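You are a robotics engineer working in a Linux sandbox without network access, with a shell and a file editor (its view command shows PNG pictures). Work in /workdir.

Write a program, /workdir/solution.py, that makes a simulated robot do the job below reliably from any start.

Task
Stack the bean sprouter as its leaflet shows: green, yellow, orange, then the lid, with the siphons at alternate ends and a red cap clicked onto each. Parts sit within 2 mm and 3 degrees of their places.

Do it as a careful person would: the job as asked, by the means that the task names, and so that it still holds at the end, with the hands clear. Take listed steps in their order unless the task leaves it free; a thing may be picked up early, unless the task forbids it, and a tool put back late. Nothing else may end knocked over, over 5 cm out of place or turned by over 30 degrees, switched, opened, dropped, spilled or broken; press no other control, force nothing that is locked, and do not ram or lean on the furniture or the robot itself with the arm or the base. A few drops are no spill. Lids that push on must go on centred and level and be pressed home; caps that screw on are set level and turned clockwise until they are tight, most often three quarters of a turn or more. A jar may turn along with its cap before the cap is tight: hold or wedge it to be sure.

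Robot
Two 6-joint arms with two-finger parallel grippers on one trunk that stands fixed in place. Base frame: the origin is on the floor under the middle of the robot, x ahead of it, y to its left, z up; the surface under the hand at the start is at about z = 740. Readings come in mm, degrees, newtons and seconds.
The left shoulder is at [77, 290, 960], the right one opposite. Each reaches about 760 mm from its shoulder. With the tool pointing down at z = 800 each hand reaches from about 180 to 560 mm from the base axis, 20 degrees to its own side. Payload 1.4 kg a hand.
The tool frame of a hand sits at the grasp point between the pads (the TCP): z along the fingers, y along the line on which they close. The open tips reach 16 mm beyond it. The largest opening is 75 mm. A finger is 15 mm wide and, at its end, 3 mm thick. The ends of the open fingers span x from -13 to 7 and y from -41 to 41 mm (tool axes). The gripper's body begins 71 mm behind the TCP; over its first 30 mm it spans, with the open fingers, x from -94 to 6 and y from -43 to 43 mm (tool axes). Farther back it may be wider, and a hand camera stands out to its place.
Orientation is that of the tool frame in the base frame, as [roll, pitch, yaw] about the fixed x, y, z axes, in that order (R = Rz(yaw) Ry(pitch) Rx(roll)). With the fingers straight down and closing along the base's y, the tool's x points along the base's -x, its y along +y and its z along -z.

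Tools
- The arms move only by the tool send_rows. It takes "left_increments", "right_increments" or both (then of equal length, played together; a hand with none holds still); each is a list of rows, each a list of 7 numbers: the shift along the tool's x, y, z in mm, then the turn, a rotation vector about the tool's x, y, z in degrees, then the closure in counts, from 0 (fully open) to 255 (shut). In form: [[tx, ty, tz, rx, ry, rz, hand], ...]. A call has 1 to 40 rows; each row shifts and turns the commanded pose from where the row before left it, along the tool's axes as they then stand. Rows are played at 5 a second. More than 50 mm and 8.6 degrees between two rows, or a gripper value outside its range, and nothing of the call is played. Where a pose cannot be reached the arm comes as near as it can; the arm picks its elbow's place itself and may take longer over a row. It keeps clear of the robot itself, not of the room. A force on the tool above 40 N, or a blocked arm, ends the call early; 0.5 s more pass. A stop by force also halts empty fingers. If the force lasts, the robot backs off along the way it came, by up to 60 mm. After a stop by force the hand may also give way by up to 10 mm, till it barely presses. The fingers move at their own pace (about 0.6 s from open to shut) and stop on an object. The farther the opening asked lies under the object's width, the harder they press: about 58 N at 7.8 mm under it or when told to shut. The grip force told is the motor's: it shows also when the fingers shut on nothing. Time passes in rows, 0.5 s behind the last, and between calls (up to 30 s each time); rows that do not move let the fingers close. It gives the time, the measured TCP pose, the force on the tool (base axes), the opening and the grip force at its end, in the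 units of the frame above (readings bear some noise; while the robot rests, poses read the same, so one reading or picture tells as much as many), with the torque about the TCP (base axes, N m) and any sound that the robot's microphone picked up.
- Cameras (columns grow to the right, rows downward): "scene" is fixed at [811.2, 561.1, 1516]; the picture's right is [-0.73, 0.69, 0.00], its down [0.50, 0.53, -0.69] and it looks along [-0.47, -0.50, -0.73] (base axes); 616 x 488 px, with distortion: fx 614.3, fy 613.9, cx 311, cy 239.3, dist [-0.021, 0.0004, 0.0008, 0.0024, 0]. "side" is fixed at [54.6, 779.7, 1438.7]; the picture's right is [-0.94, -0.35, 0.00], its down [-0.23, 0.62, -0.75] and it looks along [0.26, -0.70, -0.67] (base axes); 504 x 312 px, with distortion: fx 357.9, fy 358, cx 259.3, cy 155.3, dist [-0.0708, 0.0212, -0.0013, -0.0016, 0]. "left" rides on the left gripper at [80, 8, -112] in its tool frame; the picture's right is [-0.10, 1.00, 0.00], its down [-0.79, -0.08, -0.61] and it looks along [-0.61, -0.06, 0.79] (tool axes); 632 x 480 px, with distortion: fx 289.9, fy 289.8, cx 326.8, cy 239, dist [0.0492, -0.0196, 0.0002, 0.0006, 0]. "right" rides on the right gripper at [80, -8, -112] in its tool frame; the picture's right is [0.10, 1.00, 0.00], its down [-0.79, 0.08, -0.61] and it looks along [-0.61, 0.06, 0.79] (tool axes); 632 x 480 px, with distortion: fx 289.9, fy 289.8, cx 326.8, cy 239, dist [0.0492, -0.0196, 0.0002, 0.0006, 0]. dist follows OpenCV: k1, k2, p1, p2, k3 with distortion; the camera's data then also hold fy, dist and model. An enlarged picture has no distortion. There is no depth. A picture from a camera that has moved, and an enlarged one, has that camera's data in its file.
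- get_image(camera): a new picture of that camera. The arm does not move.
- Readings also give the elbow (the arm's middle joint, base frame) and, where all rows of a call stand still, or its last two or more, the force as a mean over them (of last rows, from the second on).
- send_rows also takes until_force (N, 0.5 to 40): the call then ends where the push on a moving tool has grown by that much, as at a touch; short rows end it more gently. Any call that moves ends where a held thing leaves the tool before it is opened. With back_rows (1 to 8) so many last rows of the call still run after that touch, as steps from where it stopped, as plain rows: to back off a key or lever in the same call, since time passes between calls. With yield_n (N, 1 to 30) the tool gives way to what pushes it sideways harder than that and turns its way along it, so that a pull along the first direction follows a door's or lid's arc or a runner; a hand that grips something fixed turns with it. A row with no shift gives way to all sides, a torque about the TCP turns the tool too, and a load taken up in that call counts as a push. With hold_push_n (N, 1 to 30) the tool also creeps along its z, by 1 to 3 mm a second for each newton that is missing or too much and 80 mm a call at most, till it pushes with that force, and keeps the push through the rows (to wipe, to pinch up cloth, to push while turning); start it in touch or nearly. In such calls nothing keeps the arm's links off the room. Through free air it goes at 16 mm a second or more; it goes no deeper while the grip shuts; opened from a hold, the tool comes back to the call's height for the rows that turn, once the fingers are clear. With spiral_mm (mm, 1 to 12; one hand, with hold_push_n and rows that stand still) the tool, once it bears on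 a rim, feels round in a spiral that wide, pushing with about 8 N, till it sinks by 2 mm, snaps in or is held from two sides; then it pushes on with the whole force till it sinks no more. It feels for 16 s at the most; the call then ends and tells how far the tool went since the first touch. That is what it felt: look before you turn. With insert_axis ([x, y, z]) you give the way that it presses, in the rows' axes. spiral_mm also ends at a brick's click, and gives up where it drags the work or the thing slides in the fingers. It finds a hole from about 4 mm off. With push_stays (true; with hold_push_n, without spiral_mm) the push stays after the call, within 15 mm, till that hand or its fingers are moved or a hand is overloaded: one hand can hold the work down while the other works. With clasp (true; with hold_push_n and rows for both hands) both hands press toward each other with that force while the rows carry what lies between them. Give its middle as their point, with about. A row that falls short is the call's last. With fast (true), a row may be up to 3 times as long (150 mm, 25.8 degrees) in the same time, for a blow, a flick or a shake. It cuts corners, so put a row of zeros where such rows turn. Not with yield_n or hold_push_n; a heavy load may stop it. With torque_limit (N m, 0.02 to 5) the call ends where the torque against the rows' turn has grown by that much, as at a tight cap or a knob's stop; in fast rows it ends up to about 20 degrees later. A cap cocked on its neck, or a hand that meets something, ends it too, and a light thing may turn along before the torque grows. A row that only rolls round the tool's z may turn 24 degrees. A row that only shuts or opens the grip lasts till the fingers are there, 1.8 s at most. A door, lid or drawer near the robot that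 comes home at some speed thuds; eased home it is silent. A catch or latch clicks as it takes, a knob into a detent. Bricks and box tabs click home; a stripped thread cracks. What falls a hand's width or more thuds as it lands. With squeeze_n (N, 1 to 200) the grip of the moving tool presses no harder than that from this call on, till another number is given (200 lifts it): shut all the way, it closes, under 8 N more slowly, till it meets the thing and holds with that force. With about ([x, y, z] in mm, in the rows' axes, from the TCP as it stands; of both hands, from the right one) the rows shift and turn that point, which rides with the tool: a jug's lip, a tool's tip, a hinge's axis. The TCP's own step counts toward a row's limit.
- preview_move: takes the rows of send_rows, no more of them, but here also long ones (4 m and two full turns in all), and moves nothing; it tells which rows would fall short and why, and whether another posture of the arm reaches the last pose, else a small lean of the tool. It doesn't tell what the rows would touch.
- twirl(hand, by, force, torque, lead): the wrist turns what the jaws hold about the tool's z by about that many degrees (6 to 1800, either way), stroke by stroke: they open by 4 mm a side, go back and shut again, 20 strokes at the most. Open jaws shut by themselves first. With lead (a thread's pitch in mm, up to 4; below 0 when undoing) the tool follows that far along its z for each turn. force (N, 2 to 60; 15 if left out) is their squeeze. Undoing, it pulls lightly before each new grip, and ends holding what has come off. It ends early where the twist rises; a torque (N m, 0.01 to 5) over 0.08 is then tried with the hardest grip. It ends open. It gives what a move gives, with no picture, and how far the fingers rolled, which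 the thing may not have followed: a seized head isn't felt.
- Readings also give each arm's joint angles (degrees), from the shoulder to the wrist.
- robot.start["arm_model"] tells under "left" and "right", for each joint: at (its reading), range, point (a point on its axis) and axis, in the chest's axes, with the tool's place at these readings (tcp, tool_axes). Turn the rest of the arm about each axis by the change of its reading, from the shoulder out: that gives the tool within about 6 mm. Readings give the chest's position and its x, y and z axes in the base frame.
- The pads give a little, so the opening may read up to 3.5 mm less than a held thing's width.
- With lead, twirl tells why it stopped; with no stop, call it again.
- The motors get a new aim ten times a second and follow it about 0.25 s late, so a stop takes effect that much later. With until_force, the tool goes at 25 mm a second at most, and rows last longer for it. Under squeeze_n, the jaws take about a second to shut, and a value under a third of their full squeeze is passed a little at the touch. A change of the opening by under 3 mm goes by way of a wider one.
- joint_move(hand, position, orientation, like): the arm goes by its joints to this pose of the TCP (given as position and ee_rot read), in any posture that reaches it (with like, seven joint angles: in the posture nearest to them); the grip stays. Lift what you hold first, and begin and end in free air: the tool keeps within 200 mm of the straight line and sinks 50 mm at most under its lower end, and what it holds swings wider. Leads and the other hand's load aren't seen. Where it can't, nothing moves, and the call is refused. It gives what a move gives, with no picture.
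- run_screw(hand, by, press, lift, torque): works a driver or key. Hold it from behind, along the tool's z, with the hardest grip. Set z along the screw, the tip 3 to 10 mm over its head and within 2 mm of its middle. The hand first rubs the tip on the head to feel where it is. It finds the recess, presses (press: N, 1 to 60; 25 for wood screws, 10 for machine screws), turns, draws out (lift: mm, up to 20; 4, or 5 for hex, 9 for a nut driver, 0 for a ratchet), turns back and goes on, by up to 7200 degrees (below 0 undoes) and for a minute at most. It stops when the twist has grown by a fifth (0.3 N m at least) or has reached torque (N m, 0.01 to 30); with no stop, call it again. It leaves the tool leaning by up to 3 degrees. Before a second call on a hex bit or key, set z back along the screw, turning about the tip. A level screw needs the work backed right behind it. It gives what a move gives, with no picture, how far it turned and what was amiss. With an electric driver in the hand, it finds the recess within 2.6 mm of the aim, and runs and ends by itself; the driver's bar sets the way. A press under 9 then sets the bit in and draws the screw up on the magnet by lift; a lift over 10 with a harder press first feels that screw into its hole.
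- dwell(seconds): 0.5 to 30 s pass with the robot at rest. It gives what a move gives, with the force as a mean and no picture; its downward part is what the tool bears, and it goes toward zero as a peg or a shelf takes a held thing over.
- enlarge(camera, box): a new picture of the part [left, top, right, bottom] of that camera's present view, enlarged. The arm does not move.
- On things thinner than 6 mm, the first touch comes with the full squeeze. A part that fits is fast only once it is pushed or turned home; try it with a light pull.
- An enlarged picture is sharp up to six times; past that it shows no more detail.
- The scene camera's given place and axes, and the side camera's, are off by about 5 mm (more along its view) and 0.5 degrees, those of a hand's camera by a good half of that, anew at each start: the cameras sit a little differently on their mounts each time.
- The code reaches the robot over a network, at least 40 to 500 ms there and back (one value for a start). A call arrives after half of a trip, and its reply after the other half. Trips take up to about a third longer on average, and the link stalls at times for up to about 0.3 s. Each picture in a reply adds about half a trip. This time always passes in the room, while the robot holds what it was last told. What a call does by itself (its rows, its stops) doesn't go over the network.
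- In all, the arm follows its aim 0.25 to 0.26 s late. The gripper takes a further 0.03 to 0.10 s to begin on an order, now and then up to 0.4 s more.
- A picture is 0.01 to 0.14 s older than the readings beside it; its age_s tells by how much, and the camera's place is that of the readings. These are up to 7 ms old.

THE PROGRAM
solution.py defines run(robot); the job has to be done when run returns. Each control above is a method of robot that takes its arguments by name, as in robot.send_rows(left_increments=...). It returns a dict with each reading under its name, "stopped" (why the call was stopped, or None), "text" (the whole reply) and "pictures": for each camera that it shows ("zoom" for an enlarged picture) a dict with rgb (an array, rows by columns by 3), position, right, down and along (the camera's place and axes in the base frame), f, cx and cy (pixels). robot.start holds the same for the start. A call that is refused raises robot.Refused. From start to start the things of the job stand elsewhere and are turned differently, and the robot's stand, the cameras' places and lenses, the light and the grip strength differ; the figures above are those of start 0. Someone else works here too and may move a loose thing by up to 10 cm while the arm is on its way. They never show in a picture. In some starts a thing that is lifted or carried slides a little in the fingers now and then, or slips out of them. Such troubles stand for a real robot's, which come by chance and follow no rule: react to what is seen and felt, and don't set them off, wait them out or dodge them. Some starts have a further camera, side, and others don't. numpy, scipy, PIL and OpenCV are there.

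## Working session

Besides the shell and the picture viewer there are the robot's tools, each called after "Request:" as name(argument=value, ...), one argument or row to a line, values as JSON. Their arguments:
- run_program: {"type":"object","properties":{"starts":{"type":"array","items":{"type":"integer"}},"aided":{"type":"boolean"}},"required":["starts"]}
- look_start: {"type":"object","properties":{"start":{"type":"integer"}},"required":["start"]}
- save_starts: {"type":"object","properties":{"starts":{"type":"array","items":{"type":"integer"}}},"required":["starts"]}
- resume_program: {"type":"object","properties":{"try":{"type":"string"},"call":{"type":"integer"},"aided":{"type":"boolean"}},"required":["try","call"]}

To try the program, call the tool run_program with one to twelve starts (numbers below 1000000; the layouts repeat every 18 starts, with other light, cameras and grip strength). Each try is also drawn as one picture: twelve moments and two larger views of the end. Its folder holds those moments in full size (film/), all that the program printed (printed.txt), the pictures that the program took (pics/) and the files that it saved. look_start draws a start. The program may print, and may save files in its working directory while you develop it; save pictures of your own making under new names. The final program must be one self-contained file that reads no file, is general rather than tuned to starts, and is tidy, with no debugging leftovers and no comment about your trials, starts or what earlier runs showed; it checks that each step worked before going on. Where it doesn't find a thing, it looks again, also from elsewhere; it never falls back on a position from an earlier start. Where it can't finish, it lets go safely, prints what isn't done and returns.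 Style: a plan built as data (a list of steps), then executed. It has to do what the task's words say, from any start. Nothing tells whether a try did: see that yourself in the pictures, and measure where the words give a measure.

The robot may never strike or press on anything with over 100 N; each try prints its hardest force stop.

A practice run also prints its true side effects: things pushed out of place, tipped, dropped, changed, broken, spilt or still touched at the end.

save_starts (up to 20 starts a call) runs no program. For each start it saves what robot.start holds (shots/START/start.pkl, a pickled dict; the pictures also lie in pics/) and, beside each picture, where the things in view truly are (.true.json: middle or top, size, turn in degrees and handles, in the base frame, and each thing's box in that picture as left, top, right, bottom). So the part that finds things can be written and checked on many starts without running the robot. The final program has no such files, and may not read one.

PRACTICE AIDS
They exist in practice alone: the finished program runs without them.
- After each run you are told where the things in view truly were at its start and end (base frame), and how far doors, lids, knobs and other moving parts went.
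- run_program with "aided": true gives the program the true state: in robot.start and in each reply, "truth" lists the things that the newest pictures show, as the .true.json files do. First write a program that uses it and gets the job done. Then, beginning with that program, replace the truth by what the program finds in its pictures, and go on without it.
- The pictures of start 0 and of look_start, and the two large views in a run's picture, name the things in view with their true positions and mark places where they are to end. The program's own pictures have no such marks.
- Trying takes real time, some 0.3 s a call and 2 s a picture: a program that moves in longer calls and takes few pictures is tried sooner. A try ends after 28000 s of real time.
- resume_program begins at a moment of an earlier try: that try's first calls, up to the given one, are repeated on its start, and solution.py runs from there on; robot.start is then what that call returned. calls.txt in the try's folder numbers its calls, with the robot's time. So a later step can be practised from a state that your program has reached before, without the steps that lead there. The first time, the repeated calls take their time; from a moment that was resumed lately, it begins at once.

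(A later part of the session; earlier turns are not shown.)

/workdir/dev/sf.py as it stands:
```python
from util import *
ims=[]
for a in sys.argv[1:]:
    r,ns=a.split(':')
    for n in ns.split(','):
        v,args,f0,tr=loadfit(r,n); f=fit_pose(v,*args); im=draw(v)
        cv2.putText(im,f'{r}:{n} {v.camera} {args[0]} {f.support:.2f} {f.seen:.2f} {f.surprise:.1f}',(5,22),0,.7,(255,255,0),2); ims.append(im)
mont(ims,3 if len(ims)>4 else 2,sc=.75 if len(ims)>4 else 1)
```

View /workdir/pics/a.png

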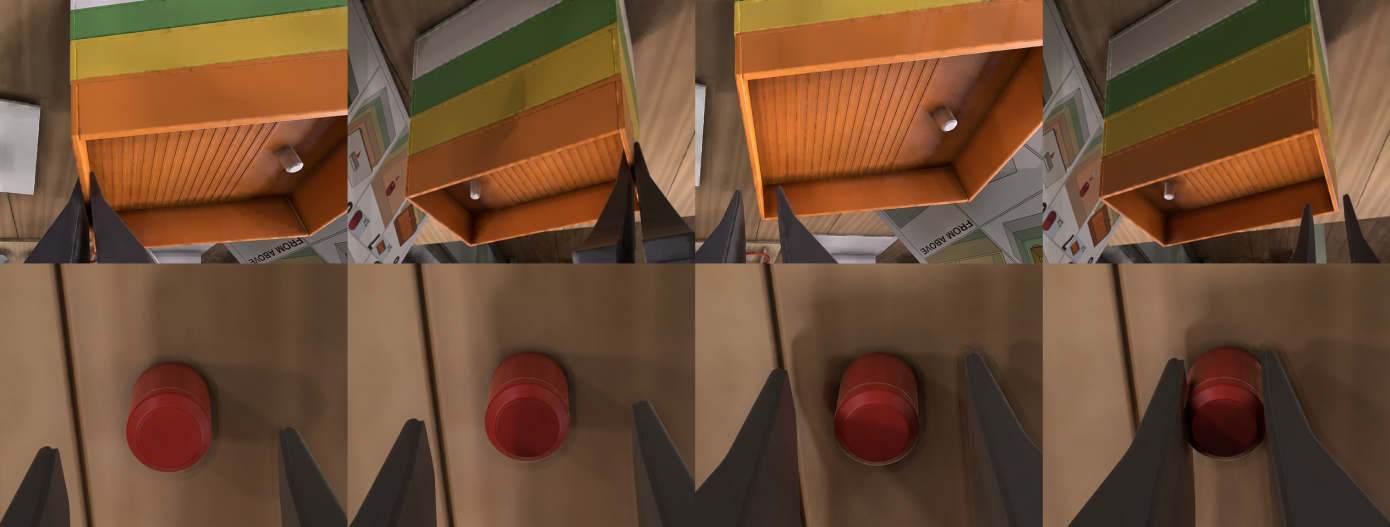

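```bash
cd /workdir && W=150 dev/lg 19_2 388 393 'rows' | cut -c1-150 | awk '{k=$3 $4; if (k!=p) print; p=k}'; python3 dev/sf.py 19_1:673,688,682 19_2:$(dev/lg 19_2 388 393 rows | grep ' cap ' | awk '{k=$1 $3; if(!(k in s)){s[k]=1; sub("fit#","",$2); print $2}}' | head -3 | paste -sd,)
```

```text
388 fit#506 left orange sup 0.96 seen 0.80 sur 1.2 sc 2.3 d [-1.3 -3.8 -1.6 -0.6 0.1 0.3] true [555 110 872] 179 tilt 0 err [6 -8.8 -0.2]
388 fit#507 left cap sup 1.00 seen 0.33 sur 0.1 sc 8.7 d [0 0 0 0 0.1 0] true [512 108 890] -10 tilt 0 err [4.1 -11.8 1.7]
388 fit#508 right orange sup 0.70 seen 0.92 sur 0.9 sc 2.6 d [0.9 1.1 0.3 0.1 0 0] true [555 110 872] 179 tilt 0 err [3.6 -13.3 1.7]
388 fit#511 right cap sup 0.73 seen 0.52 sur 0.4 sc 3.8 d [-0.1 -0.4 -0.1 0 0 0] true [512 108 890] -10 tilt 0 err [4.2 -11.4 1.5]
388 loosened right offsets right cap 2
388 loosened left offsets right cap 2
388 fit#513 left orange sup 0.96 seen 0.80 sur 1.3 sc 2.3 d [-1.4 -4.1 -1.6 -0.7 0.1 0.2] true [555 110 872] 179 tilt 0 err [6.1 -8.5 -0.1]
388 fit#514 left cap sup 1.00 seen 0.33 sur 0.1 sc 8.7 d [0 0 0 0 0 0] true [512 108 890] -10 tilt 0 err [4.1 -11.8 1.6]
388 fit#515 right orange sup 0.71 seen 0.92 sur 1 sc 2.6 d [0.7 1.5 0.4 0.1 0 -0.1] true [555 110 872] 179 tilt 0 err [3.9 -13.7 1.8]
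388 fit#518 right cap sup 0.79 seen 0.52 sur 0.4 sc 3.8 d [-0.1 -0.4 -0.2 0 0 0] true [512 108 890] -10 tilt 0 err [4.2 -11.4 1.5]
388 loosened right offsets right cap 2
388 loosened left offsets right cap 2
388 fit#520 right siphon sup 0.81 seen 0.16 sur 0.2 sc 3.7 d [0.3 0.2 -0.5 0 -0.1 0] 
388 miss [0 -0.2 16.5 -0.3 0 0]
393 fit#521 left orange sup 0.96 seen 0.80 sur 1 sc 2.4 d [-0.3 -2.5 -2.2 -0.8 0 0] true [555 110 872] 179 tilt 0 err [5 -10.1 -0.8]
393 fit#522 left cap sup 1.00 seen 0.34 sur 0.2 sc 8.7 d [0 0 0 0 0.2 0] true [512 107 886] -10 tilt 1 err [3.9 -10.7 1.7]
393 fit#523 right orange sup 0.70 seen 0.91 sur 1 sc 2.6 d [0 0.9 1.3 0.1 0.1 0] true [555 110 872] 179 tilt 0 err [4.5 -13.2 2.7]
393 fit#526 right cap sup 0.71 seen 0.48 sur 0.8 sc 3.8 d [-0.4 -0.4 0.2 -0.1 -0.1 0] true [512 107 886] -10 tilt 1 err [4.3 -10.4 1.7]
393 loosened right offsets right cap 2
393 loosened left offsets right cap 2
393 fit#529 left orange sup 0.96 seen 0.80 sur 1.1 sc 2.4 d [-1.2 -3.4 -1.3 -0.6 0.1 0.2] true [555 110 872] 179 tilt 0 err [5.9 -9.1 0.1]
393 fit#530 left cap sup 1.00 seen 0.34 sur 0.1 sc 8.7 d [0 0 0 0 0.1 0] true [512 107 886] -10 tilt 1 err [3.9 -10.6 1.6]
393 fit#531 right orange sup 0.68 seen 0.91 sur 1.1 sc 2.6 d [0.7 1.2 0.1 0.1 0 -0.1] true [555 110 872] 179 tilt 0 err [3.9 -13.5 1.5]
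393 fit#534 right cap sup 0.86 seen 0.50 sur 0.4 sc 3.8 d [-0.2 -0.5 -0.2 0 0 0] true [512 107 886] -10 tilt 1 err [4.2 -10.2 1.7]
393 enter [1.4 3.2 14.3 1.1 -0.1 0]
```

View /workdir/pics/a.png

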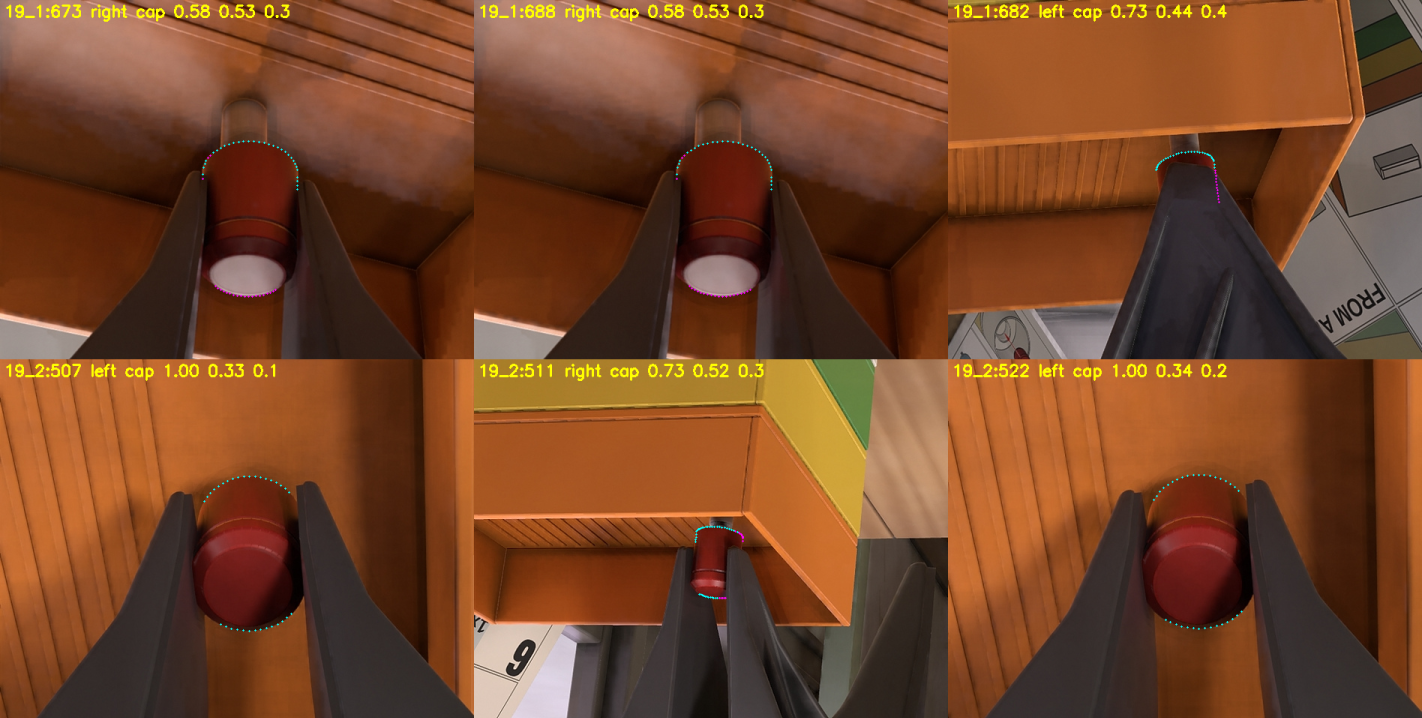

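```bash
cd /workdir; wc -l dev/src/*.py; cat dev/src/00_head.py dev/src/10_geometry.py
```

```text
   69 dev/src/00_head.py
   91 dev/src/10_geometry.py
  337 dev/src/20_vision.py
  172 dev/src/30_arm.py
  188 dev/src/40_belief.py
  221 dev/src/50_eyes.py
  163 dev/src/60_motion.py
  151 dev/src/70_planner.py
  301 dev/src/80_job.py
   70 dev/src/90_dev.py
 1763 total
"""Stacks the bean sprouter: three trays with their siphon caps, then the lid.

Lengths are in mm and angles in degrees; poses are 4 x 4 matrices.  A part's
frame lies in the middle of its underside, with x toward the siphon.
"""
import itertools
import math
from collections import namedtuple

import cv2
import numpy as np
from numpy.linalg import norm
from scipy import ndimage
from scipy.spatial.distance import cdist
from scipy.spatial.transform import Rotation

HANDS = ("left", "right")
TRAYS = ("green", "yellow", "orange")
CAPS = ("cap 1", "cap 2", "cap 3")
PARTS = TRAYS + ("dish", "lid") + CAPS

TABLE = 740.0
HALF = np.array([75.0, 55.0])
WALL = 3.0
ROUNDING = 0.25
FOOT = 8.0
FOOT_INSET = 5.2
DISH_FOOT = 4.0
TOP = {"green": 44.0, "yellow": 44.0, "orange": 44.0, "dish": 46.0, "lid": 11.0, "cap": 21.0}
FLOOR = {"green": 11.0, "yellow": 11.0, "orange": 11.0, "dish": 8.0, "lid": 11.0}
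HANDLE = np.array([25.0, 7.5, 32.0])
SIPHON = np.array([42.0, 0.0, 26.0])
SIPHON_PROFILE = ((3.95, 11.0), (3.95, 25.2), (3.2, 26.0))
CAP_RADIUS = 8.0
CAP_PROFILE = ((8.0, 0.0), (8.0, 18.5), (6.0, 21.0))
LEAFLET_WIDTH = 420.0
CELL = 4.0

OPEN = 75.0
FINGER_OUTLINE = ((-38.7, 0, -30), (-7.9, 0, 16), (5.8, 0, 16), (5.8, 2.8, 16), (5.8, 7.5, -10.6), (5.8, 21.5, -44))
CAP_SEAT = 12.0
ENTRY = {"cap": SIPHON[2] - CAP_SEAT, **{kind: FOOT for kind in TRAYS + ("lid",)}}
HOVER = 36.0
PROBES = 14
ATTEMPTS = 14

Step = namedtuple("Step", "part base")
PLAN = [
    Step("green", "dish"),
    Step("cap", "green"),
    Step("yellow", "green"),
    Step("cap", "yellow"),
    Step("orange", "yellow"),
    Step("cap", "orange"),
    Step("lid", "orange"),
]

# Finger gaps: on the way in, on the part and after letting go.
Grip = namedtuple("Grip", "wide holding loose")
GRIPS = {"cap": Grip(34, 14.5, 26), "lid": Grip(40, 13.5, 28), **{tray: Grip(30, 2.4, 18) for tray in TRAYS}}


class Trouble(Exception):
    """Something went otherwise than planned."""


def kind_of(name):
    return name.split()[0]


# ---------------------------------------------------------------- geometry

def pose(R=np.eye(3), p=(0, 0, 0)):
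    T = np.eye(4)
    T[:3, :3], T[:3, 3] = R, p
    return T


def shift(x=0.0, y=0.0, z=0.0):
    return pose(p=(x, y, z))


def rotation(vector):
    return cv2.Rodrigues(np.radians(np.asarray(vector, float)))[0]


def rotvec(T):
    return Rotation.from_matrix(T[:3, :3]).as_rotvec(degrees=True)


def turn(x=0.0, y=0.0, z=0.0):
    return pose(rotation((x, y, z)))


def inv(T):
    return pose(T[:3, :3].T, -T[:3, :3].T @ T[:3, 3])


def apply(T, points):
    return np.asarray(points, float) @ T[:3, :3].T + T[:3, 3]


def from_vector(v):
    return pose(rotation(v[3:]), v[:3])


def to_vector(T):
    return np.concatenate([T[:3, 3], rotvec(T)])


def level(x, y, z, yaw):
    return pose(rotation((0, 0, yaw)), (x, y, z))


def yaw_of(T):
    return math.degrees(math.atan2(T[1, 0], T[0, 0]))


def tilt_of(T):
    return math.degrees(math.acos(np.clip(T[2, 2], -1, 1)))


def wrap(angle, period=360.0):
    return (angle + period / 2) % period - period / 2


def unit(v):
    return v / (norm(v, axis=-1, keepdims=True) + 1e-12)


def adjoint(T):
    """Carries a small motion (mm, degrees) from the frame T to its parent."""
    A = np.zeros((6, 6))
    A[:3, :3] = A[3:, 3:] = T[:3, :3]
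    A[:3, 3:] = np.radians(np.cross(T[:3, 3], T[:3, :3].T).T)
    return A


def spread(*sigmas):
    return np.diag(np.square(np.array(sigmas, float)))


def between(A, B, s):
    return pose(A[:3, :3] @ rotation(s * rotvec(inv(A) @ B)), (1 - s) * A[:3, 3] + s * B[:3, 3])


def hand_pose(position, yaw=0.0, lean=0.0):
    """Fingers down; the camera faces along yaw and the tips lean that way."""
    return level(*position, yaw) @ turn(y=180 - lean)


def ramp(value, low, high):
    return np.clip((value - low) / (high - low), 0, 1)


def straight(A, B, step):
    """Poses after A up to B, at most step mm and a few degrees apart."""
    count = math.ceil(max(norm(B[:3, 3] - A[:3, 3]) / step, norm(rotvec(inv(A) @ B)) / 5) - 1e-3)
    return [between(A, B, (i + 1) / count) for i in range(count)]
```

```bash
cd /workdir; cat dev/src/20_vision.py dev/src/30_arm.py
```

```text
# ------------------------------------------------------------------ vision

Fit = namedtuple("Fit", "pose information support seen surprise")


class View:
    """A picture with its lens, the camera's pose and a mask of what is hidden."""

    def __init__(self, picture, camera=None):
        self.camera = camera
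        self.rgb = picture["rgb"].astype(np.float32)
        self.size = np.array(self.rgb.shape[1::-1])
        self.focal = np.array([picture["f"], picture.get("fy", picture["f"])])
        self.centre = np.array([picture["cx"], picture["cy"]]) - 0.5
        self.dist = np.array(picture.get("dist", np.zeros(5)), float)
        u, _, vt = np.linalg.svd(np.array([picture[k] for k in ("right", "down", "along")]).T)
        self.pose = pose(u @ vt, picture["position"])
        self.hidden = np.zeros(self.rgb.shape[:2], np.uint8)
        self.tones = {}

    def pixels(self, local):
        xy = np.clip(local[..., :2] / np.maximum(local[..., 2:], 1.0), -20, 20)
        x, y = xy[..., 0], xy[..., 1]
        k1, k2, p1, p2, k3 = self.dist
        r = np.minimum(x * x + y * y, 2.2)
        gain = 1 + r * (k1 + r * (k2 + r * k3))
        bent = np.stack([x * gain + 2 * p1 * x * y + p2 * (r + 2 * x * x),
                         y * gain + 2 * p2 * x * y + p1 * (r + 2 * y * y)], -1)
        return bent * self.focal + self.centre

    def project(self, points):
        return self.pixels(apply(inv(self.pose), points))

    def ray(self, pixel):
        flat = ((np.asarray(pixel, float) - self.centre) / self.focal).reshape(1, 1, 2)
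        return self.pose[:3, :3] @ unit(np.append(cv2.undistortPoints(flat, np.eye(3), self.dist), 1))

    def on_plane(self, pixel, z):
        ray = self.ray(pixel)
        return self.pose[:3, 3] + ray * (z - self.pose[2, 3]) / min(ray[2], -0.02)

    def scale(self, point):
        """Pixels to the millimetre at a point."""
        return self.focal[0] / max(apply(inv(self.pose), point)[2], 40.0)

    def sample(self, image, pixels, outside=0.0):
        flat = pixels.reshape(-1, pixels.shape[-2], 2).astype(np.float32)
        values = cv2.remap(image, flat, None, cv2.INTER_LINEAR, borderValue=outside)
        return values.reshape(pixels.shape[:-1] + image.shape[2:])

    def shows(self, pixels):
        return self.sample(self.hidden, pixels, 255) == 0

    def hide(self, points, margin=2.0):
        """Masks the convex hull of the points."""
        hull = cv2.convexHull(np.round(self.project(points)).astype(np.int32))
        cv2.fillConvexPoly(self.hidden, hull, 255)
        width = 2 * margin * self.scale(np.mean(points, 0))
        cv2.polylines(self.hidden, [hull], True, 255, int(np.clip(width, 1, 200)))

    def tone(self, kind):
        """A picture that is higher by about 1 on a part's colour than on the table."""
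        if kind not in self.tones:
            red, green, blue = np.log(cv2.GaussianBlur(self.rgb, (0, 0), 0.6) + 6).transpose(2, 0, 1)
            a, b = red - green, green - blue
            if kind == "green":
                tone = ramp(-a, -0.05, 0.3) * ramp(b, -0.05, 0.12)
            elif kind == "yellow":
                tone = ramp(b - a, 0.08, 0.5) * ramp(a, -0.15, 0.0) * ramp(a, 0.6, 0.4)
            elif kind == "orange":
                tone = ramp(a + 0.4 * b, 0.35, 0.95) * ramp(a, 0.25, 0.42) * ramp(a - b, 0.55, 0.3)
            elif kind == "red":
                tone = ramp(a - b, 0.12, 0.55) * ramp(a, 0.2, 0.45)
            elif kind == "cap":
                tone = a
            elif kind == "siphon":
                tone = 3 * blue - 1.5 * np.maximum(red, green)
            elif kind == "fingers":
                tone = ramp(np.maximum(red, green), 5.0, 4.0) * ramp(np.hypot(a, b), 0.6, 0.15)
            else:
                tone = ramp(blue, 3.7, 5.3) * ramp(np.hypot(a, b), 0.45, 0.1)
            self.tones[kind] = tone.astype(np.float32)
        return self.tones[kind]


def corners(kind, grow=0.0):
    half = (np.full(2, CAP_RADIUS) if kind == "cap" else HALF) + grow
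    return np.array(list(itertools.product((-half[0], half[0]), (-half[1], half[1]), (0, TOP[kind]))))


def box_edges(eye, kind, seated):
    """Edge samples seen from the eye: points, tangents, outward ways, whether on the outline, weights."""
    top, bottom = TOP[kind], DISH_FOOT if kind == "dish" else FOOT
    up = np.array([0.0, 0.0, 1.0])
    edges = []

    def add(middle, tangent, half, outward, outline, weight=1.0):
        count = int(half / 2)
        points = middle + np.linspace(-half, half, count)[:, None] * tangent
        edges.append([points] + [np.repeat([v], count, 0) for v in (tangent, outward, outline, weight)])

    normals = np.array([[1.0, 0, 0], [0, 1, 0], [-1, 0, 0], [0, -1, 0]])
    slopes = (normals @ eye - np.tile(HALF, 2)) / max(eye[2] - top, 1.0)
    facing = slopes > 0.015
    for i, n in enumerate(normals):
        along, out, half = normals[(i + 1) % 4], HALF[i % 2], HALF[(i + 1) % 2]
        if facing[i]:
            lowest = n * out + up * bottom if seated or slopes[i] * bottom < FOOT_INSET else n * (out - FOOT_INSET)
            add(lowest + 2.5 * ROUNDING * up, along, half - 6, n - up, True, 0.7 if kind == "lid" else 0.4)
            if kind != "lid":
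                add(n * out + up * top - ROUNDING * (n + up), along, half - 3, n, False, 0.7)
        else:
            add(n * out + up * top, along, half - 3, n + up, True)
        if kind != "lid":
            add(n * (out - WALL + ROUNDING) + up * top, along, half - 7, -n, False, 0.7)
            if facing[i] != facing[(i + 1) % 4]:
                add(n * out + along * half + up * (top + bottom) / 2, up, (top - bottom) / 2 - 3, n + along, True, 0.5)
    return [np.concatenate(column) for column in zip(*edges)]


def round_edges(eye, profile, centre=(0, 0, 0)):
    """Samples of the outline of a cylinder with a bevelled top, in the form of box_edges."""
    up, eye = np.array([0.0, 0.0, 1.0]), eye - centre
    ahead = math.atan2(eye[1], eye[0])
    angles = ahead + np.radians(np.arange(3, 360, 6))
    radial = np.stack([np.cos(angles), np.sin(angles), 0 * angles], 1)
    faces = [0 * radial - up, radial, radial + 0.8 * up, 0 * radial + up]
    edges = []
    for (radius, height), lower, upper in zip(profile, faces, faces[1:]):
        points = radius * radial + height * up
        on = np.sum((eye - points) * lower, 1) * np.sum((eye - points) * upper, 1) < 0
        edges.append([points[on], np.cross(up, radial)[on], (lower + upper)[on]])
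    (radius, low), (_, high), _ = profile
    for side in (-1, 1) if norm(eye[:2]) > 0.15 * norm(eye) else ():
        angle = ahead + side * math.acos(min(radius / norm(eye[:2]), 1))
        out = np.tile([math.cos(angle), math.sin(angle), 0], (20, 1))
        edges.append([radius * out + np.linspace(low + 1, high - 1, 20)[:, None] * up, 0 * out + up, out])
    points, tangents, outward = (np.concatenate(column) for column in zip(*edges))
    return points + centre, tangents, outward, np.ones(len(points), bool), np.ones(len(points))


def cap_rests():
    """The ways in which a cap may rest on a point: upright, on its head, on its side."""
    lying = [level(0, 0, CAP_RADIUS, yaw) @ turn(y=90) @ shift(z=-TOP["cap"] / 2) for yaw in range(0, 360, 30)]
    return [pose(), shift(z=TOP["cap"]) @ turn(y=180)] + lying


def finger_edges(eye):
    """Samples of the open fingers' outline as the hand's own camera sees it, in the form of box_edges."""
    edges = []
    for side in (-1, 1):
        outline = (np.array(FINGER_OUTLINE) + (0, OPEN / 2, 0)) * (1, side, 1)
        for a, b in zip(outline, outline[1:]):
            points = a + np.linspace(0.15, 0.85, 12)[:, None] * (b - a)
            edges.append([points, 0 * points + unit(b - a), side * unit(np.cross(b - a, points - eye))])
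    points, tangents, outward = (np.concatenate(column) for column in zip(*edges))
    return points, tangents, outward, np.ones(len(points), bool), np.ones(len(points))


def edge_scores(view, kind, pixels, normals, outline, steps, sharp):
    """For each sample and step along its normal: how much of an edge there is (1 is clear), and if it is in view.

    Sharp edges count on the outline and inside it; else only the fall of the part's colour does.
    """
    pad = 4
    steps = np.pad(steps, pad, "reflect", reflect_type="odd")
    lines = pixels[:, None] + steps[None, :, None] * normals[:, None]
    strips = [lines + side * normals[:, None, ::-1] * (1, -1) for side in (-1.5, 0, 1.5)]
    tone = np.mean([view.sample(view.tone(kind), strip) for strip in strips], 0)
    free = ndimage.minimum_filter1d(view.shows(lines), 2 * pad + 1, axis=1)[:, pad:-pad]
    fall = ndimage.correlate1d(tone, np.r_[np.ones(pad), 0, -np.ones(pad)] / pad, axis=1)[:, pad:-pad]
    if not sharp:
        return 4 * fall * outline[:, None], free
    colour = np.mean([view.sample(view.rgb, strip) for strip in strips], 0)
    brightness = ndimage.uniform_filter1d(colour.mean(2, keepdims=True), 19, 1)[:, pad:-pad] + 20
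    slope = (colour[:, pad - 1:-pad - 1] - colour[:, pad + 1:-pad + 1]) / brightness
    return np.where(outline[:, None], 8 * norm(slope, axis=2) * ramp(fall, 0.0, 0.12), 14 * slope.mean(2)), free


def nearest_edges(scores, free, steps):
    """For each sample: how far along its normal the picture's edge lies, and how clear it is."""
    best = np.argmax(scores * free * (1 - 0.4 * (steps / steps[-1]) ** 2), 1)
    rows, inner = np.arange(len(best)), np.clip(best, 1, len(steps) - 2)
    before, peak, after = (scores[rows, inner + k] for k in (-1, 0, 1))
    fraction = np.clip(0.5 * (before - after) / np.minimum(before - 2 * peak + after, -1e-6), -1, 1)
    clarity = ramp(peak, 0.25, 1) * (best == inner) * free[rows, inner - 1] * free[rows, inner + 1]
    return steps[inner] + fraction * (steps[1] - steps[0]), clarity


def likeliest_step(scores, weights, steps, J, prior, drift):
    """Searches at random, ever more finely, for the change of pose that lays most samples on edges."""
    random, rows = np.random.default_rng(0), np.arange(len(J))
    peaks = np.tanh(np.maximum(scores, 0) / 1.5) * (scores == ndimage.maximum_filter1d(scores, 5, 1))
    best = np.zeros((1, 6))
    for blur in np.geomspace(steps[-1] / 2.5, 1, 10):
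        distances = np.arange(-int(3 * blur), int(3 * blur) + 1)
        field = np.max([np.roll(peaks, k, 1) * (1 - abs(k) / (3 * blur + 1)) for k in distances], 0)
        field -= 0.7 * field.mean(1, keepdims=True)
        field[:, [0, -1]] = 0
        scatter = np.linalg.inv(4 * J.T @ (weights[:, None] * J) / (weights.sum() + 1) / blur ** 2 + prior)
        jumps = random.multivariate_normal(np.zeros(6), scatter, 600, method="cholesky")
        tries = np.vstack([best, random.choice(best, 600) + jumps])
        cells = np.clip(2 * (tries @ J.T - steps[0]) + 0.5, 0, len(steps) - 1).astype(int)
        merit = field[rows, cells] @ weights - 0.5 * np.sum((tries + drift) @ prior * (tries + drift), 1)
        best = tries[np.argsort(-merit)[:20]]
    return best[0]


def fit_pose(view, kind, guess, doubt, start, reach, blocks=(), balls=np.zeros((0, 4)), seated=False):
    """Fits the edges within reach mm of start, for a part expected at guess with the covariance doubt."""
    edges = {"cap": lambda eye: round_edges(eye, CAP_PROFILE),
             "siphon": lambda eye: round_edges(eye, SIPHON_PROFILE, SIPHON * (1, 1, 0)),
             "fingers": finger_edges}.get(kind, lambda eye: box_edges(eye, kind, seated))
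    small = kind in ("cap", "siphon")
    prior = np.linalg.inv(doubt + 1e-6 * np.eye(6))
    scale = view.scale(apply(start, (0, 0, TOP.get(kind, 0))))
    widest = float(np.clip(reach * scale, 6, 90))
    stages = [("rough", width) for width in (widest, widest / 1.5, widest / 2.2) if width > 18]
    stages += [("search", min(widest, 18)), ("search", 6), ("fine", 2.5), ("fine", 2.5)]
    T = start
    for stage, width in stages:
        local = inv(view.pose) @ T
        points, tangents, outward, outline, weights = edges(inv(local)[:3, 3])
        pixels = view.pixels(apply(local, points))
        flow = np.stack([view.pixels(apply(local, points + 0.1 * e)) - pixels for e in np.eye(3)], -1) * 10
        normals = unit(np.einsum("nij,nj->ni", flow, tangents))[:, ::-1] * (1, -1)
        normals *= np.sign(np.einsum("ni,nij,nj->n", normals, flow, outward))[:, None]
        push = np.einsum("ni,nij->nj", normals, flow)
        J = np.hstack([push, np.radians(np.cross(points, push))])
        steps = np.linspace(-width, width, 41) if stage == "rough" else np.arange(-int(2 * width), 2 * width + 0.1) / 2
        scores, free = edge_scores(view, kind, pixels, normals, outline, steps, stage != "rough")
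        seen = free[:, len(steps) // 2] & in_sight(view.pose[:3, 3], apply(T, points), blocks, balls)
        if seen.mean() < 0.08:
            return Fit(T, np.zeros((6, 6)), 0.0, 0.0, 0.0)
        drift, step, counted = to_vector(inv(guess) @ T), np.zeros(6), np.where(outline, 1.0, 0.5)
        if stage == "search":
            step = likeliest_step((scores * free)[seen], counted[seen], steps, J[seen], prior, drift)
        else:
            offset, clarity = nearest_edges(scores, free, steps)
            noise = max(math.hypot(1.2, scale * (0.15 if small else 0.8)), width / 2.5)
            for tolerance in (0.8, 0.5, 0.3, 0.25, 0.2):
                w = weights * clarity * seen / (1 + ((offset - J @ step) / (tolerance * width)) ** 2) / noise ** 2
                information = J.T @ (w[:, None] * J)
                step = np.linalg.solve(information + prior, J.T @ (w * offset) - prior @ drift)
        T = T @ from_vector(step)
    hit = (np.abs(offset - J @ step) < max(0.8, (0.35 if small else 0.55) * scale ** 0.75)) & (clarity > 0.2)
    view.debug = (pixels, normals, offset, hit, seen, points, outline, offset - J @ step, push)  # DEV
    support = (counted * hit)[seen].sum() / max(counted[seen].sum(), 1.0)
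    return Fit(T, information, support, seen.mean(), math.sqrt(drift @ prior @ drift))


def plan_view(view, image, z, yaw=0.0):
    """The picture laid on the plane at height z, on a grid turned by yaw, and the grid's points."""
    steps = np.arange(-640, 641, CELL)
    grid = np.stack(np.meshgrid(steps, steps, indexing="ij") + (np.zeros((len(steps),) * 2),), -1)
    points = apply(level(450, 50, z, yaw), grid)
    pixels = view.project(points)
    return view.sample(image, pixels), view.shows(pixels), points


def turned(image, yaw):
    middle = (image.shape[0] - 1) / 2
    return cv2.warpAffine(image.astype(np.float32), cv2.getRotationMatrix2D((middle, middle), -yaw, 1), image.shape)


def box_candidates(view, kind, z, count=4):
    """The level poses at height z whose outlines best match the part's colour."""
    planes = [plan_view(view, view.tone(kind), z + h) for h in (TOP[kind], FOOT)]
    points = planes[0][2]
    middle = points.mean((0, 1))
    steps = points[:, 0, 0] - middle[0]
    cells = np.round(HALF / CELL).astype(int)
    yaws = np.arange(0, 180, 5.0)
    scores = []
    for yaw in yaws:
        eye = apply(turn(z=-yaw), view.pose[:3, 3] - middle)
        top, bottom = (turned(np.where(seen, tone, np.nan), yaw) for tone, seen, _ in planes)
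        score = 0
        for axis, sign in itertools.product((0, 1), (-1, 1)):
            facing = np.expand_dims(sign * (eye[axis] - steps) > 0, 1 - axis)
            tone = np.where(facing, bottom, top)
            fall = np.nan_to_num(ramp(np.roll(tone, sign, axis) - np.roll(tone, -sign, axis), 0.04, 0.25), nan=0.25)
            fall = ndimage.uniform_filter1d(ndimage.maximum_filter1d(fall, 3, axis) + fall, 2 * cells[1 - axis], 1 - axis)
            score = score + np.roll(fall, -sign * cells[axis], axis) / 8
        filled = cv2.blur(np.nan_to_num(ramp(top, 0.05, 0.3), nan=0.3), tuple(2 * cells[::-1]))
        scores.append(turned(score * ramp(filled, 0.3, 0.85), -yaw))
    best = np.max(scores, 0) * (points[..., 0] > 130) * (points[..., 0] < 800)
    peaks = np.argwhere((best == ndimage.maximum_filter(best, 17)) & (best > 0.3))
    peaks = sorted(map(tuple, peaks), key=lambda cell: -best[cell])[:count]
    return [level(*points[cell][:2], z, yaws[np.argmax([s[cell] for s in scores])]) for cell in peaks]


def red_spots(view):
    """The middle pixel and the area of each red patch."""
    mask = ndimage.binary_closing(view.tone("red") > 0.55) & (view.hidden == 0)
    _, _, stats, middles = cv2.connectedComponentsWithStats(mask.astype(np.uint8))
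    return [(middle, area) for middle, area in zip(middles[1:], stats[1:, cv2.CC_STAT_AREA]) if area >= 12]


def siphon_contrast(view, T):
    """How much whiter the picture is where the tray at T has its siphon than all round it."""
    angles = np.radians(np.arange(0, 360, 30))
    ring = np.stack([np.cos(angles), np.sin(angles), 0 * angles], 1)
    middles = SIPHON + np.vstack([[0, 0, 0], 1.5 * ring])[:, None]
    white = np.log(view.rgb.min(2) + 20)
    inner, outer = (view.sample(white, view.project(apply(T, middles + r * ring))) for r in (1.5, 8.5))
    return float((inner.mean(1) - np.percentile(outer, 80, axis=1)).max())


def leaflet_foot(view):
    """The middle of the leaflet's lower edge, with x away from the robot, and how well it matches."""
    red, green, _ = np.log(cv2.GaussianBlur(view.rgb, (0, 0), 0.6) + 6).transpose(2, 0, 1)
    half = round(LEAFLET_WIDTH / 2 / CELL)
    best = (None, 0.0)
    for yaw in np.arange(-15, 15.1, 1.5):
        colour, seen, points = plan_view(view, np.dstack([red - green, green]), TABLE, yaw)
        warmth = np.where(seen & (colour[..., 1] > 3.6), colour[..., 0], np.nan)
        step = ramp(np.roll(warmth, 2, 0) - np.roll(warmth, -1, 0), 0.04, 0.13)
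        edge = np.nan_to_num(step * ramp(np.roll(warmth, 4, 0), 0.1, 0.17), nan=0.35)
        along = ndimage.uniform_filter1d(edge, 2 * half, 1)
        beside = ndimage.uniform_filter1d(edge, 10, 1)
        score = along - 0.08 * (np.roll(beside, half + 6, 1) + np.roll(beside, -half - 6, 1))
        score *= (points[..., 0] > 450) & (points[..., 0] < 950) & (np.abs(points[..., 1] - 80) < 300)
        cell = np.unravel_index(np.argmax(score), score.shape)
        if score[cell] > best[1]:
            best = (level(*points[cell], yaw), float(score[cell]))
    return best


def finger_hulls(gap):
    """Convex pieces of the hand as its own camera sees it: both fingertips first."""
    sections = [[(x, y, z) for x, y in ((front, 0), (front, thick), (back, 0))]
                for z, front, back, thick in ((16, 3, -7, 3), (-10, 6, -28, 6.5), (-44, 6, -66, 22), (-66, 6, -90, 29))]
    fingers = [(np.array(a + b) + (0, gap / 2, 0)) * (1, side, 1)
               for a, b in zip(sections, sections[1:]) for side in (-1, 1)]
    return fingers + [np.array(list(itertools.product((6, -40), (-70, 70), (-62, -100))))]

# ------------------------------------------------------ arms and their shapes

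class Arm:
    """One arm: a turning base, three pitching joints, a wrist swing and the tool's roll."""

    def __init__(self, start, hand):
        model = start["arm_model"][hand]
        chest = pose(np.array(start["chest axes"]).T, start["chest position"])
        self.moving = [i for i, (low, high) in enumerate(model["range"]) if high > low]
        self.at = np.array(model["at"])[self.moving]
        self.limits = np.array(model["range"])[self.moving]
        self.points = apply(chest, np.array(model["point"])[self.moving])
        self.axes = unit(np.array(model["axis"])[self.moving] @ chest[:3, :3].T)
        self.home = chest @ pose(Rotation.from_matrix(np.array(model["tool_axes"]).T).as_matrix(), model["tcp"])
        self.base = self.points[0]
        wrist = self.points[5] + self.axes[5] * ((self.points[4] - self.points[5]) @ self.axes[5])
        self.wrist = apply(inv(self.home), wrist)
        self.shoulder = np.array([norm(self.points[1, :2] - self.base[:2]), self.points[1, 2]])
        self.links = norm(np.diff(np.vstack([self.points[1:4], wrist]), axis=0), axis=1)
        swing = np.cross(self.home[:3, 2], self.axes[1]) @ self.axes[4]
        self.signs = np.sign([self.axes[0, 2], 1, 1, 1, swing, self.axes[5] @ self.home[:3, 2]])
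        self.zero = self.at - self.signs * self.solve(self.home)[0]
        self.hand, self.opening = hand, OPEN
        self.read(start)

    def read(self, reply):
        R = Rotation.from_euler("xyz", reply[self.hand + "_ee_rot"], degrees=True).as_matrix()
        self.reading, self.gap = pose(R, reply[self.hand + "_position"]), reply[self.hand + "_finger_gap"]
        self.joints = self.inverse(self.reading)
        self.residue = inv(self.forward(self.joints)) @ self.reading

    def forward(self, joints):
        T = np.eye(4)
        for axis, point, angle in zip(self.axes, self.points, joints - self.at):
            R = rotation(axis * angle)
            T = T @ pose(R, point - R @ point)
        return T @ self.home

    def solve(self, T):
        """For one or many poses: the links' angles, and the places of shoulder, elbow and wrist."""
        up = np.array([0.0, 0.0, 1.0])
        wrist = T[..., :3, :3] @ self.wrist + T[..., :3, 3]
        out = unit((wrist - self.base) * (1, 1, 0))
        across, along = np.cross(up, out), T[..., :3, 2]
        swing = np.sum(along * across, -1)
        last = unit(along - swing[..., None] * across)
        shoulder = self.base * (1, 1, 0) + out * self.shoulder[0] + up * self.shoulder[1]
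        knuckle = wrist - self.links[2] * last
        span = knuckle - shoulder
        a, b, c = self.links[0], self.links[1], norm(span, axis=-1)
        bend = np.arccos(np.clip((c * c - a * a - b * b) / (2 * a * b), -1, 1))
        upper = np.arctan2(np.sum(span * out, -1), span[..., 2]) - np.arctan2(b * np.sin(bend), a + b * np.cos(bend))
        pitch = np.arctan2(np.sum(last * out, -1), last[..., 2]) % (2 * np.pi)
        roll = np.arctan2(np.sum(T[..., :3, 0] * across, -1), np.sum(T[..., :3, 1] * across, -1))
        angles = [np.arctan2(out[..., 1], out[..., 0]), upper, bend, pitch - upper - bend, np.arcsin(swing), roll]
        elbow = shoulder + a * (out * np.sin(upper)[..., None] + up * np.cos(upper)[..., None])
        return np.degrees(np.stack(angles, -1)), np.stack([shoulder, elbow, knuckle], -2)

    def inverse(self, T):
        return self.zero + self.signs * self.solve(T)[0]

    def bent(self, T, offsets):
        """Where the tool at T gets when each joint is turned by its offset."""
        joints = self.inverse(T)
        return self.forward(joints + offsets) @ inv(self.forward(joints)) @ T

    def margin(self, T, offsets):
        """Degrees left to the nearest joint limit, with the elbow kept a little bent."""
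        joints = self.inverse(T) - offsets
        return np.minimum(joints - self.limits[:, 0] - (0, 0, 16, 0, 0, 0), self.limits[:, 1] - joints).min(-1)

    def balls(self, poses, gap):
        """Balls (x, y, z, radius) that cover the hand and the arm at each of the poses."""
        poses = np.reshape(poses, (-1, 4, 4))
        shoulder, elbow, knuckle = self.solve(poses)[1].transpose(1, 0, 2)
        links = [a + (b - a) * s for a, b in ((shoulder, elbow), (elbow, knuckle)) for s in (0.4, 0.7, 1)]
        links = np.dstack([np.stack(links, 1), np.tile([45, 45, 55, 45, 50, 55], (len(poses), 1))])
        return np.hstack([place_balls(poses, hand_balls(gap)), links])

    def arc(self, A, B):
        """Poses from A to B that swing about the base and turn the hand the way its joint allows."""
        ends = []
        for T in (A, B):
            x, y, z = apply(T, self.wrist) - self.base
            bearing = math.degrees(math.atan2(y, x))
            yaw = math.degrees(math.atan2(-T[0, 1], T[1, 1]))
            ends.append((np.array([bearing, math.hypot(x, y), z, bearing + wrap(yaw - bearing)]), turn(z=-yaw) @ T))
        (a, rest_a), (b, rest_b) = ends
        turning = max(abs(b[3] - a[3]), norm(rotvec(inv(rest_a) @ rest_b)))
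        poses = []
        for s in np.linspace(0, 1, 2 + int(max(norm(B[:3, 3] - A[:3, 3]) / 25, turning / 6)))[1:]:
            bearing, radius, z, yaw = a + (b - a) * s
            R = (turn(z=yaw) @ between(rest_a, rest_b, s))[:3, :3]
            poses.append(pose(R, self.base + apply(turn(z=bearing), (radius, 0, z)) - R @ self.wrist))
        return poses


def hand_balls(gap):
    finger = [(x, y, z, r) for z, xs, y, r in ((13, (3, -5), 2, 3), (4, (2, -5, -12), 3, 4),
                                               (-8, (1, -11, -22), 4.5, 5.5), (-24, (-2, -17, -32), 8, 9),
                                               (-48, (-8, -32, -58), 13, 15)) for x in xs]
    balls = [(x, side * (gap / 2 + y), z, r) for x, y, z, r in finger for side in (-1, 1)]
    balls += [(x, y, -82, 25) for x in (-17, -44, -71) for y in (-24, 24)]
    balls += [(-44, 0, -125, 36), (-44, 0, -175, 58), (10, 0, -120, 14), (48, 0, -120, 14), (88, 0, -122, 26)]
    return np.array(balls, float)


def part_balls(kind):
    if kind == "cap":
        return np.array([(0, 0, z, CAP_RADIUS + 1) for z in (7, 14)], float)
    grid = itertools.product(np.linspace(-1, 1, 9) * HALF[0], np.linspace(-1, 1, 7) * HALF[1], (0, TOP[kind]), [0])
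    return np.array([ball for ball in grid if ball[2] == 0 or (np.abs(ball[:2]) == HALF).any()])


def lowest(kind, T):
    if kind == "cap":
        return min(T[2, 3] + height * T[2, 2] - radius * norm(T[2, :2]) for radius, height in CAP_PROFILE)
    return apply(T, corners(kind))[:, 2].min()


def place_balls(poses, balls):
    centres = np.einsum("nij,mj->nmi", poses[:, :3, :3], balls[:, :3]) + poses[:, None, :3, 3]
    return np.dstack([centres, np.tile(balls[:, 3], (len(poses), 1))])


def part_blocks(kind, T, solid=False):
    """A part as blocks, each a pose with half sizes."""
    (x, y), top = HALF, TOP[kind]
    if kind == "cap":
        blocks = [((0, 0, top / 2), (CAP_RADIUS - 1, CAP_RADIUS - 1, top / 2))]
    elif kind == "lid":
        blocks = [((0, 0, top / 2), (x, y, top / 2)), ((0, 0, HANDLE[2] / 2), (*HANDLE[:2], HANDLE[2] / 2))]
    elif solid:
        blocks = [((0, 0, top / 2), (x, y, top / 2))]
    else:
        blocks = [((0, 0, FLOOR[kind] / 2), (x, y, FLOOR[kind] / 2))]
        for side in (-1, 1):
            blocks += [((side * (x - WALL / 2), 0, top / 2), (WALL / 2, y, top / 2)),
                       ((0, side * (y - WALL / 2), top / 2), (x, WALL / 2, top / 2))]
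    return [(T @ shift(*centre), np.array(half)) for centre, half in blocks]


def clearance(balls, blocks):
    """The least distance from each set of balls to the blocks."""
    least = np.full(balls.shape[:-2], 1e3)
    for T, half in blocks:
        beyond = np.abs(apply(inv(T), balls[..., :3])) - half
        distance = norm(np.maximum(beyond, 0), axis=-1) + np.minimum(beyond.max(-1), 0)
        least = np.minimum(least, (distance - balls[..., 3]).min(-1))
    return least


def ball_clearance(balls, others):
    others = others.reshape(-1, 4)
    distance = cdist(balls.reshape(-1, 4)[:, :3], others[:, :3]) - others[:, 3]
    return (distance.min(1).reshape(balls.shape[:-1]) - balls[..., 3]).min(-1)


def in_sight(eye, points, blocks, balls):
    """Which of the points no block or ball hides from the eye."""
    way = unit(points - eye)
    length = norm(points - eye, axis=1) - 3
    nearest = np.clip(way @ (balls[:, :3] - eye).T, 0, length[:, None])
    clear = (norm(eye + nearest[..., None] * way[:, None] - balls[:, :3], axis=2) > balls[:, 3] + 2).all(1)
    for T, half in blocks:
        origin, slope = apply(inv(T), eye), way @ T[:3, :3] + 1e-9
        low, high = (-half - origin) / slope, (half - origin) / slope
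        enter, leave = np.minimum(low, high).max(1), np.maximum(low, high).min(1)
        clear &= (enter > leave) | (enter > length) | (leave < 0)
    return clear
```

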